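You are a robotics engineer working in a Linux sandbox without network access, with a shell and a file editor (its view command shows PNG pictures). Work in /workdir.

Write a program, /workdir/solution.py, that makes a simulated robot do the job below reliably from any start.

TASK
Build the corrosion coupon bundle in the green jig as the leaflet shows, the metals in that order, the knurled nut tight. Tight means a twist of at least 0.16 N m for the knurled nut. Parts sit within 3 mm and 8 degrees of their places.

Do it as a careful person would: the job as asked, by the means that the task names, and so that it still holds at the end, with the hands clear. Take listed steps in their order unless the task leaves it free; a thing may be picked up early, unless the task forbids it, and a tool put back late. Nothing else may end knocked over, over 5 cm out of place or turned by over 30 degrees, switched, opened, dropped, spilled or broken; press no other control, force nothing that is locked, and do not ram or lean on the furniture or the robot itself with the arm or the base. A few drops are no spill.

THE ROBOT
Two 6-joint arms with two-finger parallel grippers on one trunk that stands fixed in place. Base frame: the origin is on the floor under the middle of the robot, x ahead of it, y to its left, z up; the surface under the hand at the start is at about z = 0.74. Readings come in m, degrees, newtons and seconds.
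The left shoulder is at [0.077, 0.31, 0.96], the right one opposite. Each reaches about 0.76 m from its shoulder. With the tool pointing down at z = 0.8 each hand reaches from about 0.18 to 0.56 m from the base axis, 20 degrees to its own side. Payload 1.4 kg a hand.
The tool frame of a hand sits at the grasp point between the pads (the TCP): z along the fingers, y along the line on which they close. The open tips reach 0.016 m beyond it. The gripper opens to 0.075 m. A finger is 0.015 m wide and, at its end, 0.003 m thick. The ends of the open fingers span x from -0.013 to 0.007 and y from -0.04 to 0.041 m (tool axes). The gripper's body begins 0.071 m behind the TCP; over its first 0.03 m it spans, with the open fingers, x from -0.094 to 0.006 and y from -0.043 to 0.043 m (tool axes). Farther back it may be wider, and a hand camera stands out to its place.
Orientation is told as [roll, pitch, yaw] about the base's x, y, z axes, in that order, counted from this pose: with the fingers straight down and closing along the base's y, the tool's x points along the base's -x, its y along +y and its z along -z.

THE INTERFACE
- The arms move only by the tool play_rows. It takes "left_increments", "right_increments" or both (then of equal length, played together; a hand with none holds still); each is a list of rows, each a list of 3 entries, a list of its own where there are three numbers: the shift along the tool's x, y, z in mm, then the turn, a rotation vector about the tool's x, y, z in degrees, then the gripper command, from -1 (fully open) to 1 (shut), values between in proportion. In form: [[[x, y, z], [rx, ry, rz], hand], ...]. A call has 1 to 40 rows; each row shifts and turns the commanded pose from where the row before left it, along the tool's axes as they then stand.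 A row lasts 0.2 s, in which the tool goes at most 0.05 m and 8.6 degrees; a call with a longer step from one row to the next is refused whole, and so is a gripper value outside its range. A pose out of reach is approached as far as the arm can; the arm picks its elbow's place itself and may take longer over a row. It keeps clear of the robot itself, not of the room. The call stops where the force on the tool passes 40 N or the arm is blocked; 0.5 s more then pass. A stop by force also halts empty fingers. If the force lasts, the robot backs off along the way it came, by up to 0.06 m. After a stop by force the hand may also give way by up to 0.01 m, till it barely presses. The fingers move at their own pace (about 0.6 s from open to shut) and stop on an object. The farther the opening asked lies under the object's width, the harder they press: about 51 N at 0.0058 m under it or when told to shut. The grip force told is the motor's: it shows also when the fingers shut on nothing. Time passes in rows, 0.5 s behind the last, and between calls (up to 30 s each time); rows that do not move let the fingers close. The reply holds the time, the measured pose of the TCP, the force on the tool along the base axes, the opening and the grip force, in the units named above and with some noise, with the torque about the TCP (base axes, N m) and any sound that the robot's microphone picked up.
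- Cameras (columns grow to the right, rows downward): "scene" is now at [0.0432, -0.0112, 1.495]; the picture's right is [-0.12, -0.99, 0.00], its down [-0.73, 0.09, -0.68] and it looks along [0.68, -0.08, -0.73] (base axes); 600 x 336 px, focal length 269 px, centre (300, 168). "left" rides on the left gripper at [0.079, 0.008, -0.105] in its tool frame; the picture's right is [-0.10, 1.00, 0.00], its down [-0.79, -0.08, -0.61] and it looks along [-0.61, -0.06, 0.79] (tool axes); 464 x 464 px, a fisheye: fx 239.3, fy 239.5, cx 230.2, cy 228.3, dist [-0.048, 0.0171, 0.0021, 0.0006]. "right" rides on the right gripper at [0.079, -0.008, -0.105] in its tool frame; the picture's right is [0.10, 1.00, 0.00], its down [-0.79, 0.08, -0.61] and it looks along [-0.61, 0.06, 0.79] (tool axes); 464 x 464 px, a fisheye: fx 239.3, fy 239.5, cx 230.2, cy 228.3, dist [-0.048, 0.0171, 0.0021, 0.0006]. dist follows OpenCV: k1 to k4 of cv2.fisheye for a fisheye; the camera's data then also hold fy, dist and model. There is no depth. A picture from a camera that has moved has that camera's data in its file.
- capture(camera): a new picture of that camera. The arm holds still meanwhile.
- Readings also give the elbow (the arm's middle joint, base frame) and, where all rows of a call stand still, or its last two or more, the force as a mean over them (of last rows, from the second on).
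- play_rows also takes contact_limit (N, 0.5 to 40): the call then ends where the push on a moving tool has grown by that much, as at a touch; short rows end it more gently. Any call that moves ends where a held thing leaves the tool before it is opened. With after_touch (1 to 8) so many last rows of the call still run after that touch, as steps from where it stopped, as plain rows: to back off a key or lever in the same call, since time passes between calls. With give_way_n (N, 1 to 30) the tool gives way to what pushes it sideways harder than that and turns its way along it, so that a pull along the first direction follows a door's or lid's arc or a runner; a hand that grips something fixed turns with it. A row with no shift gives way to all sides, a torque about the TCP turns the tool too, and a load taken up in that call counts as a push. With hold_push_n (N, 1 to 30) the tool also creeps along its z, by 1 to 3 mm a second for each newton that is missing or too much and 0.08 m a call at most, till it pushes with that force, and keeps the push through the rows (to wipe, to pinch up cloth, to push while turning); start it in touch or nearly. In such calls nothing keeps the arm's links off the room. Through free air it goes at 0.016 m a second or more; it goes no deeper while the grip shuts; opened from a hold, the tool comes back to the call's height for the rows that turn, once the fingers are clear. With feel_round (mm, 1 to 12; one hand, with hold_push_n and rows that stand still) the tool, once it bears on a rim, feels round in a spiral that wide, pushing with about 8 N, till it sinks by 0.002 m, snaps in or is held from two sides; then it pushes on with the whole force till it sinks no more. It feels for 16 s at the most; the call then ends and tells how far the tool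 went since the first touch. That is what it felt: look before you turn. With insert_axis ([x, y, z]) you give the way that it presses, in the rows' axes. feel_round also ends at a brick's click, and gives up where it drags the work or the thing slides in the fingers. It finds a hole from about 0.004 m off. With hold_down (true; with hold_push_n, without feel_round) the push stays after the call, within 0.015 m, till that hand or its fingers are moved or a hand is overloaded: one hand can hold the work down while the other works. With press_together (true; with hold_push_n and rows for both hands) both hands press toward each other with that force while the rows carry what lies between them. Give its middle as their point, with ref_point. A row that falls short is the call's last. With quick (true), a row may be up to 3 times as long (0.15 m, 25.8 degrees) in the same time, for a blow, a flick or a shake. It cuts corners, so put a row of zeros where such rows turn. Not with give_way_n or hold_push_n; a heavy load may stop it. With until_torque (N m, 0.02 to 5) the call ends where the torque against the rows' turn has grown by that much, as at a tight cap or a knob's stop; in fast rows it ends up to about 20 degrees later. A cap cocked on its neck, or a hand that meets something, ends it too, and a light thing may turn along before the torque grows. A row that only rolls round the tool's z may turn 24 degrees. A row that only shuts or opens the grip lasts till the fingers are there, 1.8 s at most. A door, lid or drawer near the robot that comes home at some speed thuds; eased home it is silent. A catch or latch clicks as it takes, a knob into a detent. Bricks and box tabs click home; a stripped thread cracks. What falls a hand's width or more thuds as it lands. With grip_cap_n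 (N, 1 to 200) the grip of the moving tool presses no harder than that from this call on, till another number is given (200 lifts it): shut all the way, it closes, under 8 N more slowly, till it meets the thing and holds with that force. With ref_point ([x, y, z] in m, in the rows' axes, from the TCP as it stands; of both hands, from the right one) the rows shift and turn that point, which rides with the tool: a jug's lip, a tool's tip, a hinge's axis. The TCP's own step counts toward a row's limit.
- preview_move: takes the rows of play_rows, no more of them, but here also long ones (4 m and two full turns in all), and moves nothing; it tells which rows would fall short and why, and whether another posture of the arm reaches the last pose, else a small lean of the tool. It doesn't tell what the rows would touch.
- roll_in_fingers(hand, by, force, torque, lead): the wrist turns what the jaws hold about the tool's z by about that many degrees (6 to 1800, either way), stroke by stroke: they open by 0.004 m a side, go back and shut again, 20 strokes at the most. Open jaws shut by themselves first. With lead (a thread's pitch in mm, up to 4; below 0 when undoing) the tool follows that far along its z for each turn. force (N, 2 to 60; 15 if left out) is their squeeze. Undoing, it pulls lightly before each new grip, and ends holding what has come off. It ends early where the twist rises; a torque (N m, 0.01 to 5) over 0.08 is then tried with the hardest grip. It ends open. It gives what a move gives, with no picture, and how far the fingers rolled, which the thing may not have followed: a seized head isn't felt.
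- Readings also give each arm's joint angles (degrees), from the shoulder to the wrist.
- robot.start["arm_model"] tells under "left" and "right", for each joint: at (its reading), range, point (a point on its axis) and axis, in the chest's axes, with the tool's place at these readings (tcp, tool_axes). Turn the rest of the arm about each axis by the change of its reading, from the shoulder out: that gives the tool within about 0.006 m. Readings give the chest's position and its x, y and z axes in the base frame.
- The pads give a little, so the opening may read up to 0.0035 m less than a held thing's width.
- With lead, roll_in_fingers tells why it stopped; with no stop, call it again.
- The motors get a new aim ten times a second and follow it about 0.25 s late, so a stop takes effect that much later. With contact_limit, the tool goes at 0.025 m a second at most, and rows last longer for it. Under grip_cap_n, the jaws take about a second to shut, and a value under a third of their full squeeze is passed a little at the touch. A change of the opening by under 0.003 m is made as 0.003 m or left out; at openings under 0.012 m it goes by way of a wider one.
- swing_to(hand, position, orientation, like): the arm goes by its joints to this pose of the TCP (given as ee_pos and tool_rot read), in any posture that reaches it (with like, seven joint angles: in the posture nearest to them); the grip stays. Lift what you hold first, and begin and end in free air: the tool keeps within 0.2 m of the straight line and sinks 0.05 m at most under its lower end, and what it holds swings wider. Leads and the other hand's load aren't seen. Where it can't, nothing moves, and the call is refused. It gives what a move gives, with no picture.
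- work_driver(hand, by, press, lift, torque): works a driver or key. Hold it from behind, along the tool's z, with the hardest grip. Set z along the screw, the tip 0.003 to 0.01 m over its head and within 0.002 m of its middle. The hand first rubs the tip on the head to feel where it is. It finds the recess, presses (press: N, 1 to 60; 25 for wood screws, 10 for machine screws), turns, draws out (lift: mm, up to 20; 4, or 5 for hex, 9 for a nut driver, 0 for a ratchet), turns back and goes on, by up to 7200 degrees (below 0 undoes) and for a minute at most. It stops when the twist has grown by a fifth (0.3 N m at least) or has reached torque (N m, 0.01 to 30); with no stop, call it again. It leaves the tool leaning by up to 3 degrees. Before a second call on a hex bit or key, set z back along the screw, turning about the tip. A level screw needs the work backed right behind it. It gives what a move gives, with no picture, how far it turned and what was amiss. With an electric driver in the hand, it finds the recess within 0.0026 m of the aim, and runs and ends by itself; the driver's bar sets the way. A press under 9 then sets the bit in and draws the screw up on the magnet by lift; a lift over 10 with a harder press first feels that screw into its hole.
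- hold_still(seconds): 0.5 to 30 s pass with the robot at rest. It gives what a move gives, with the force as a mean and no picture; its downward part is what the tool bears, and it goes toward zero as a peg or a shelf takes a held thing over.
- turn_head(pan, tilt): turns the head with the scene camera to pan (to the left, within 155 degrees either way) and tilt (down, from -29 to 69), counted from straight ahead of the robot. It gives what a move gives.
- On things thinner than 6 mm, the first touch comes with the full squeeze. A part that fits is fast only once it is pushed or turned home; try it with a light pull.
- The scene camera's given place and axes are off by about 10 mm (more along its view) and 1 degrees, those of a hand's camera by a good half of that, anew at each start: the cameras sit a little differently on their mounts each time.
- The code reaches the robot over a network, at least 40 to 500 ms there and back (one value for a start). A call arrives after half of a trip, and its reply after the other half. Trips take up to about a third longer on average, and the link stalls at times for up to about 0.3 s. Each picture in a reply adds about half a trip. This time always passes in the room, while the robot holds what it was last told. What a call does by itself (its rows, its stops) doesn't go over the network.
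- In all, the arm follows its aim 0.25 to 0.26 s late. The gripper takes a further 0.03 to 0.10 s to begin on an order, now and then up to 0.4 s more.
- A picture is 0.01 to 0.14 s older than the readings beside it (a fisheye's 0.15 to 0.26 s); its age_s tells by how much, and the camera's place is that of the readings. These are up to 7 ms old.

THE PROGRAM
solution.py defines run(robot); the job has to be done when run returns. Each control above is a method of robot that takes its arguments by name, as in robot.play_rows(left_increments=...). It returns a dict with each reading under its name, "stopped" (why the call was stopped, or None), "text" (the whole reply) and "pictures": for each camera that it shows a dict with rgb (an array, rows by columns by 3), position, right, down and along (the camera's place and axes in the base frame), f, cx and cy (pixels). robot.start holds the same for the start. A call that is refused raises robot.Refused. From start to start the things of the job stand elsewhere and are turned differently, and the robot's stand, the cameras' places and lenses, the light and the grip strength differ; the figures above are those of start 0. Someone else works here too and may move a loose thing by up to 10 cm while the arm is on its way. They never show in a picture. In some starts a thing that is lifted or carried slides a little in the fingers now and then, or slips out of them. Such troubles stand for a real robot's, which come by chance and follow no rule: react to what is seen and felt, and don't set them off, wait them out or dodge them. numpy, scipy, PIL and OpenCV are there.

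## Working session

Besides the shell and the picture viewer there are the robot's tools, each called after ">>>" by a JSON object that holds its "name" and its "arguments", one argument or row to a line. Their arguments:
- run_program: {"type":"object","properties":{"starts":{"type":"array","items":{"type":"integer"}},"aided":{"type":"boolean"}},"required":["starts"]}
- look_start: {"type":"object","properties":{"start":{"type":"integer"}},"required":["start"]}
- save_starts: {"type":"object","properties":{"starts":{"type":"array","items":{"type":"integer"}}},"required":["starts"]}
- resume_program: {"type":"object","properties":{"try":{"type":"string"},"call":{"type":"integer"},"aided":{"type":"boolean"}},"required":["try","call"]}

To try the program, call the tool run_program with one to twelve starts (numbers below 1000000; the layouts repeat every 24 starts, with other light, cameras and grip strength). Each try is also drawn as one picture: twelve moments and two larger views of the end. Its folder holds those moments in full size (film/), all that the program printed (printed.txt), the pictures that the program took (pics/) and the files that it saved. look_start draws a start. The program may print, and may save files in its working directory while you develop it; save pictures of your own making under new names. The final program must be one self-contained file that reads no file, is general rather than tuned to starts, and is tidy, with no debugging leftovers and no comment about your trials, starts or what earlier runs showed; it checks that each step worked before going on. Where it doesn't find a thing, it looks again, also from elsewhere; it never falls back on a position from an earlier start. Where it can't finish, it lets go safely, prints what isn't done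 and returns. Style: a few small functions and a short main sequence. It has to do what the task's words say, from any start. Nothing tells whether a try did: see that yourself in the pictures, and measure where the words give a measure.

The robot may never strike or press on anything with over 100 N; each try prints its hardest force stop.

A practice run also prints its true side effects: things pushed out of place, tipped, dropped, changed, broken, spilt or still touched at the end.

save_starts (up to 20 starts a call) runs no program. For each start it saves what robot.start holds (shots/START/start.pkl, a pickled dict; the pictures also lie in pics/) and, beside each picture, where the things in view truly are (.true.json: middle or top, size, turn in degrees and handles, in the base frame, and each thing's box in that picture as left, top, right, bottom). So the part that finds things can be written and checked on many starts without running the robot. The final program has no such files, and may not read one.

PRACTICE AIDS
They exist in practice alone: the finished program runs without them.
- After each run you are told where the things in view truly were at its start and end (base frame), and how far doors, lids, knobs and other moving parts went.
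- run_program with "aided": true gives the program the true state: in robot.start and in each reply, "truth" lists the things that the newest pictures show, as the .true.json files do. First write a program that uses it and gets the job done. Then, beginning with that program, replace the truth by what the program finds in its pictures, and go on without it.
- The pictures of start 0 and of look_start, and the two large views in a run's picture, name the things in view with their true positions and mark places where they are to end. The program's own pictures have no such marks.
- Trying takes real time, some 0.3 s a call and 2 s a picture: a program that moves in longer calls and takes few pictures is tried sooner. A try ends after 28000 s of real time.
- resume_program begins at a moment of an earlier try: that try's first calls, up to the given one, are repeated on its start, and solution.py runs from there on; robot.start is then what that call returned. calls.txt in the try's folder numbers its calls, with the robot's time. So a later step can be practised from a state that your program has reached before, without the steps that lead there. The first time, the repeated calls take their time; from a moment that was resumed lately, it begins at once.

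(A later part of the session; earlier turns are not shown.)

View /workdir/runs/035_start184/film.png

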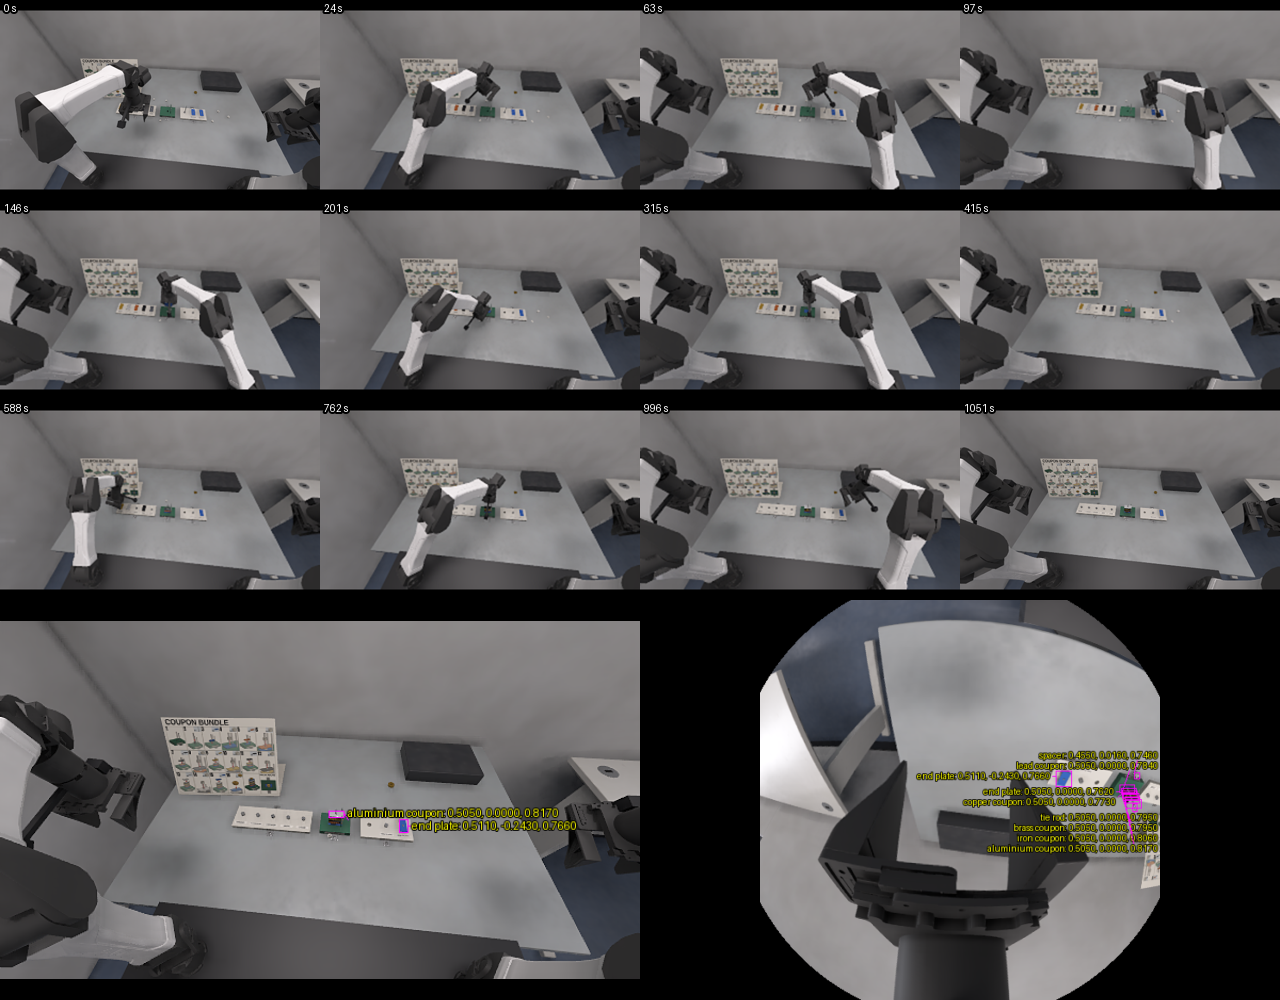

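View /workdir/runs/035_start188/film.png

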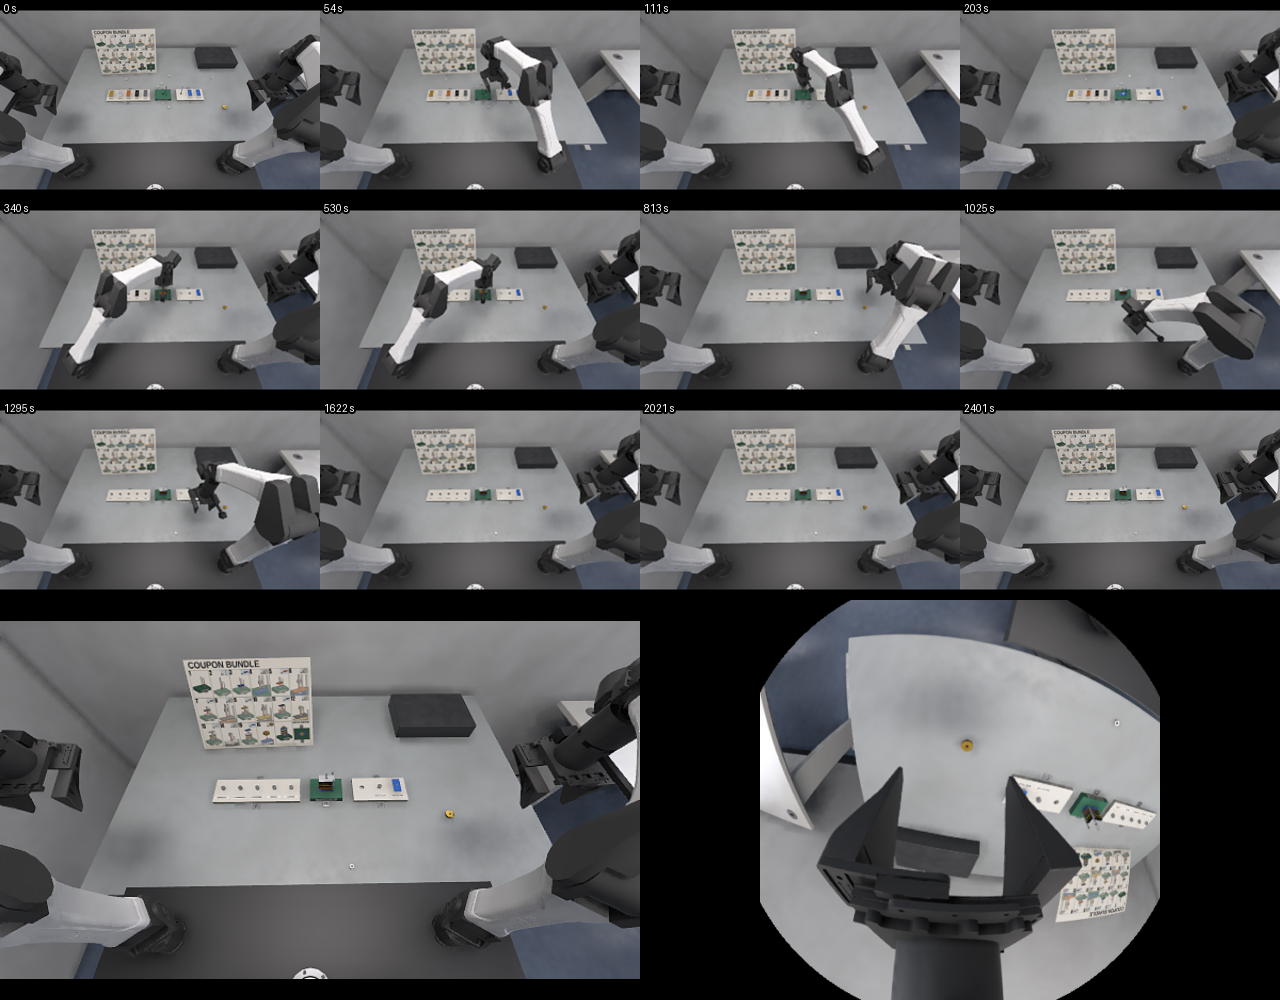

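```bash
cd /workdir; head -3 runs/035_start184/calls.txt | cut -c1-200; echo; cat runs/035_start184/printed.txt runs/035_start188/printed.txt; echo; cat runs/035_*/calls.txt | sed -E 's/[-0-9.]+/N/g' | cut -c1-140 | sort | uniq -c | sort -rn | head -15; echo; cat corner.py | head -30; for d in runs/036_* runs/037_*; do echo $d; head -8 $d/printed.txt | cut -c1-160; done
```

```text
1 3.8 s play_rows
2 6.0 s play_rows
3 9.2 s play_rows

Not done: no spacer was found where the fingers can take it. Built in so far: tie rod, end plate, spacer, copper coupon, spacer, lead coupon, spacer, brass coupon, spacer, iron coupon, spacer, aluminium coupon.
Not done: the spacer could not be brought to the jig. Built in so far: tie rod, end plate, spacer, copper coupon, spacer, lead coupon, spacer, brass coupon, spacer, iron coupon, spacer, aluminium coupon.

   5916 N N s play_rows
   2415 N N s capture


DEV_NUT = False
def run(robot):
    kit = Kit()
    arms = [Arm(robot, side, kit) for side in ("left", "right")]
    rnd = np.random.default_rng(int(abs(robot.start["left_ee_pos"][0]) * 1e4) + 1)
    steps = prepare(robot, arms, kit)
    for wanted in steps[:2]: fit_part(arms, kit, wanted)
    zones = [(-52, -46, -40, 40), (-30, 35, 62, 82), (-30, 35, -86, -62), (20, 30, -30, 30), (-58, -52, 95, 200), (-58, -52, -200, -100), (48, 55, -45, 45), (-30, -20, -30, 30)]
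    for n in range(5):
        checkpoint(arms, kit, steps, Spacer)
        try:
            plan = best_plan(arms, kit, Spacer)
            if plan.pull is not None or plan.yaw is None:
                fit_part(arms, kit, Spacer); continue
            arm, part = use(plan.arm, arms), plan.part
            try:
                pick_up(kit, plan)
                for _ in range(300):
                    z = zones[rnd.integers(len(zones))]
                    place = np.array([rnd.uniform(*z[:2]), rnd.uniform(*z[2:]), 0]) * MM
                    place[2] = 0.2 - kit.drop(place + [[0, 0, 0.2]]) + rnd.uniform(0.015, 0.03)
                    T = pose(tool_axes(arm.bearing(place) + rnd.uniform(-1.5, 1.5), rnd.uniform(0, 55) * DEG))
                    T[:3, 3] = place - part.middle(T @ arm.grip)
                    if crowding(kit, part, T, 0.014) < 5 and arm.reaches(T): break
                arm.move(shifted(T, UP * 0.05)); arm.look(); arm.settle(T)
                note("INJECT", place / MM)
                arm.set_opening(0.024)
            except Mislaid: pass
            recover(arms, kit, arm, part)
runs/036_*
runs/037_start188
[45] stock knurled nut [-101.1 -403.4   -0.1] 0.82
[45] stock spacer [-267.7  -67.6    0.9] 0.79
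[45] PLAN spacer [-267.7  -67.6    0.9] right 16 lean/yaw/end [12. 45.  0.] 14 True
[48] BROKEN OFF 1.9, 10.7, 89.6, 6.2]
right_elbow: [0.108, -0.2468, 1.2191]
right hand out of reach, approached as far as the arm can: row 10 (row 10:
[49] hover [ 4.5  0.4 12.5 -4.  -8.5 -3.8]
[50] BROKEN OFF 42.7, 10.2, 89.2, 6.5]head: cannot open 'runs/036_*/printed.txt' for reading: No such file or directory
```

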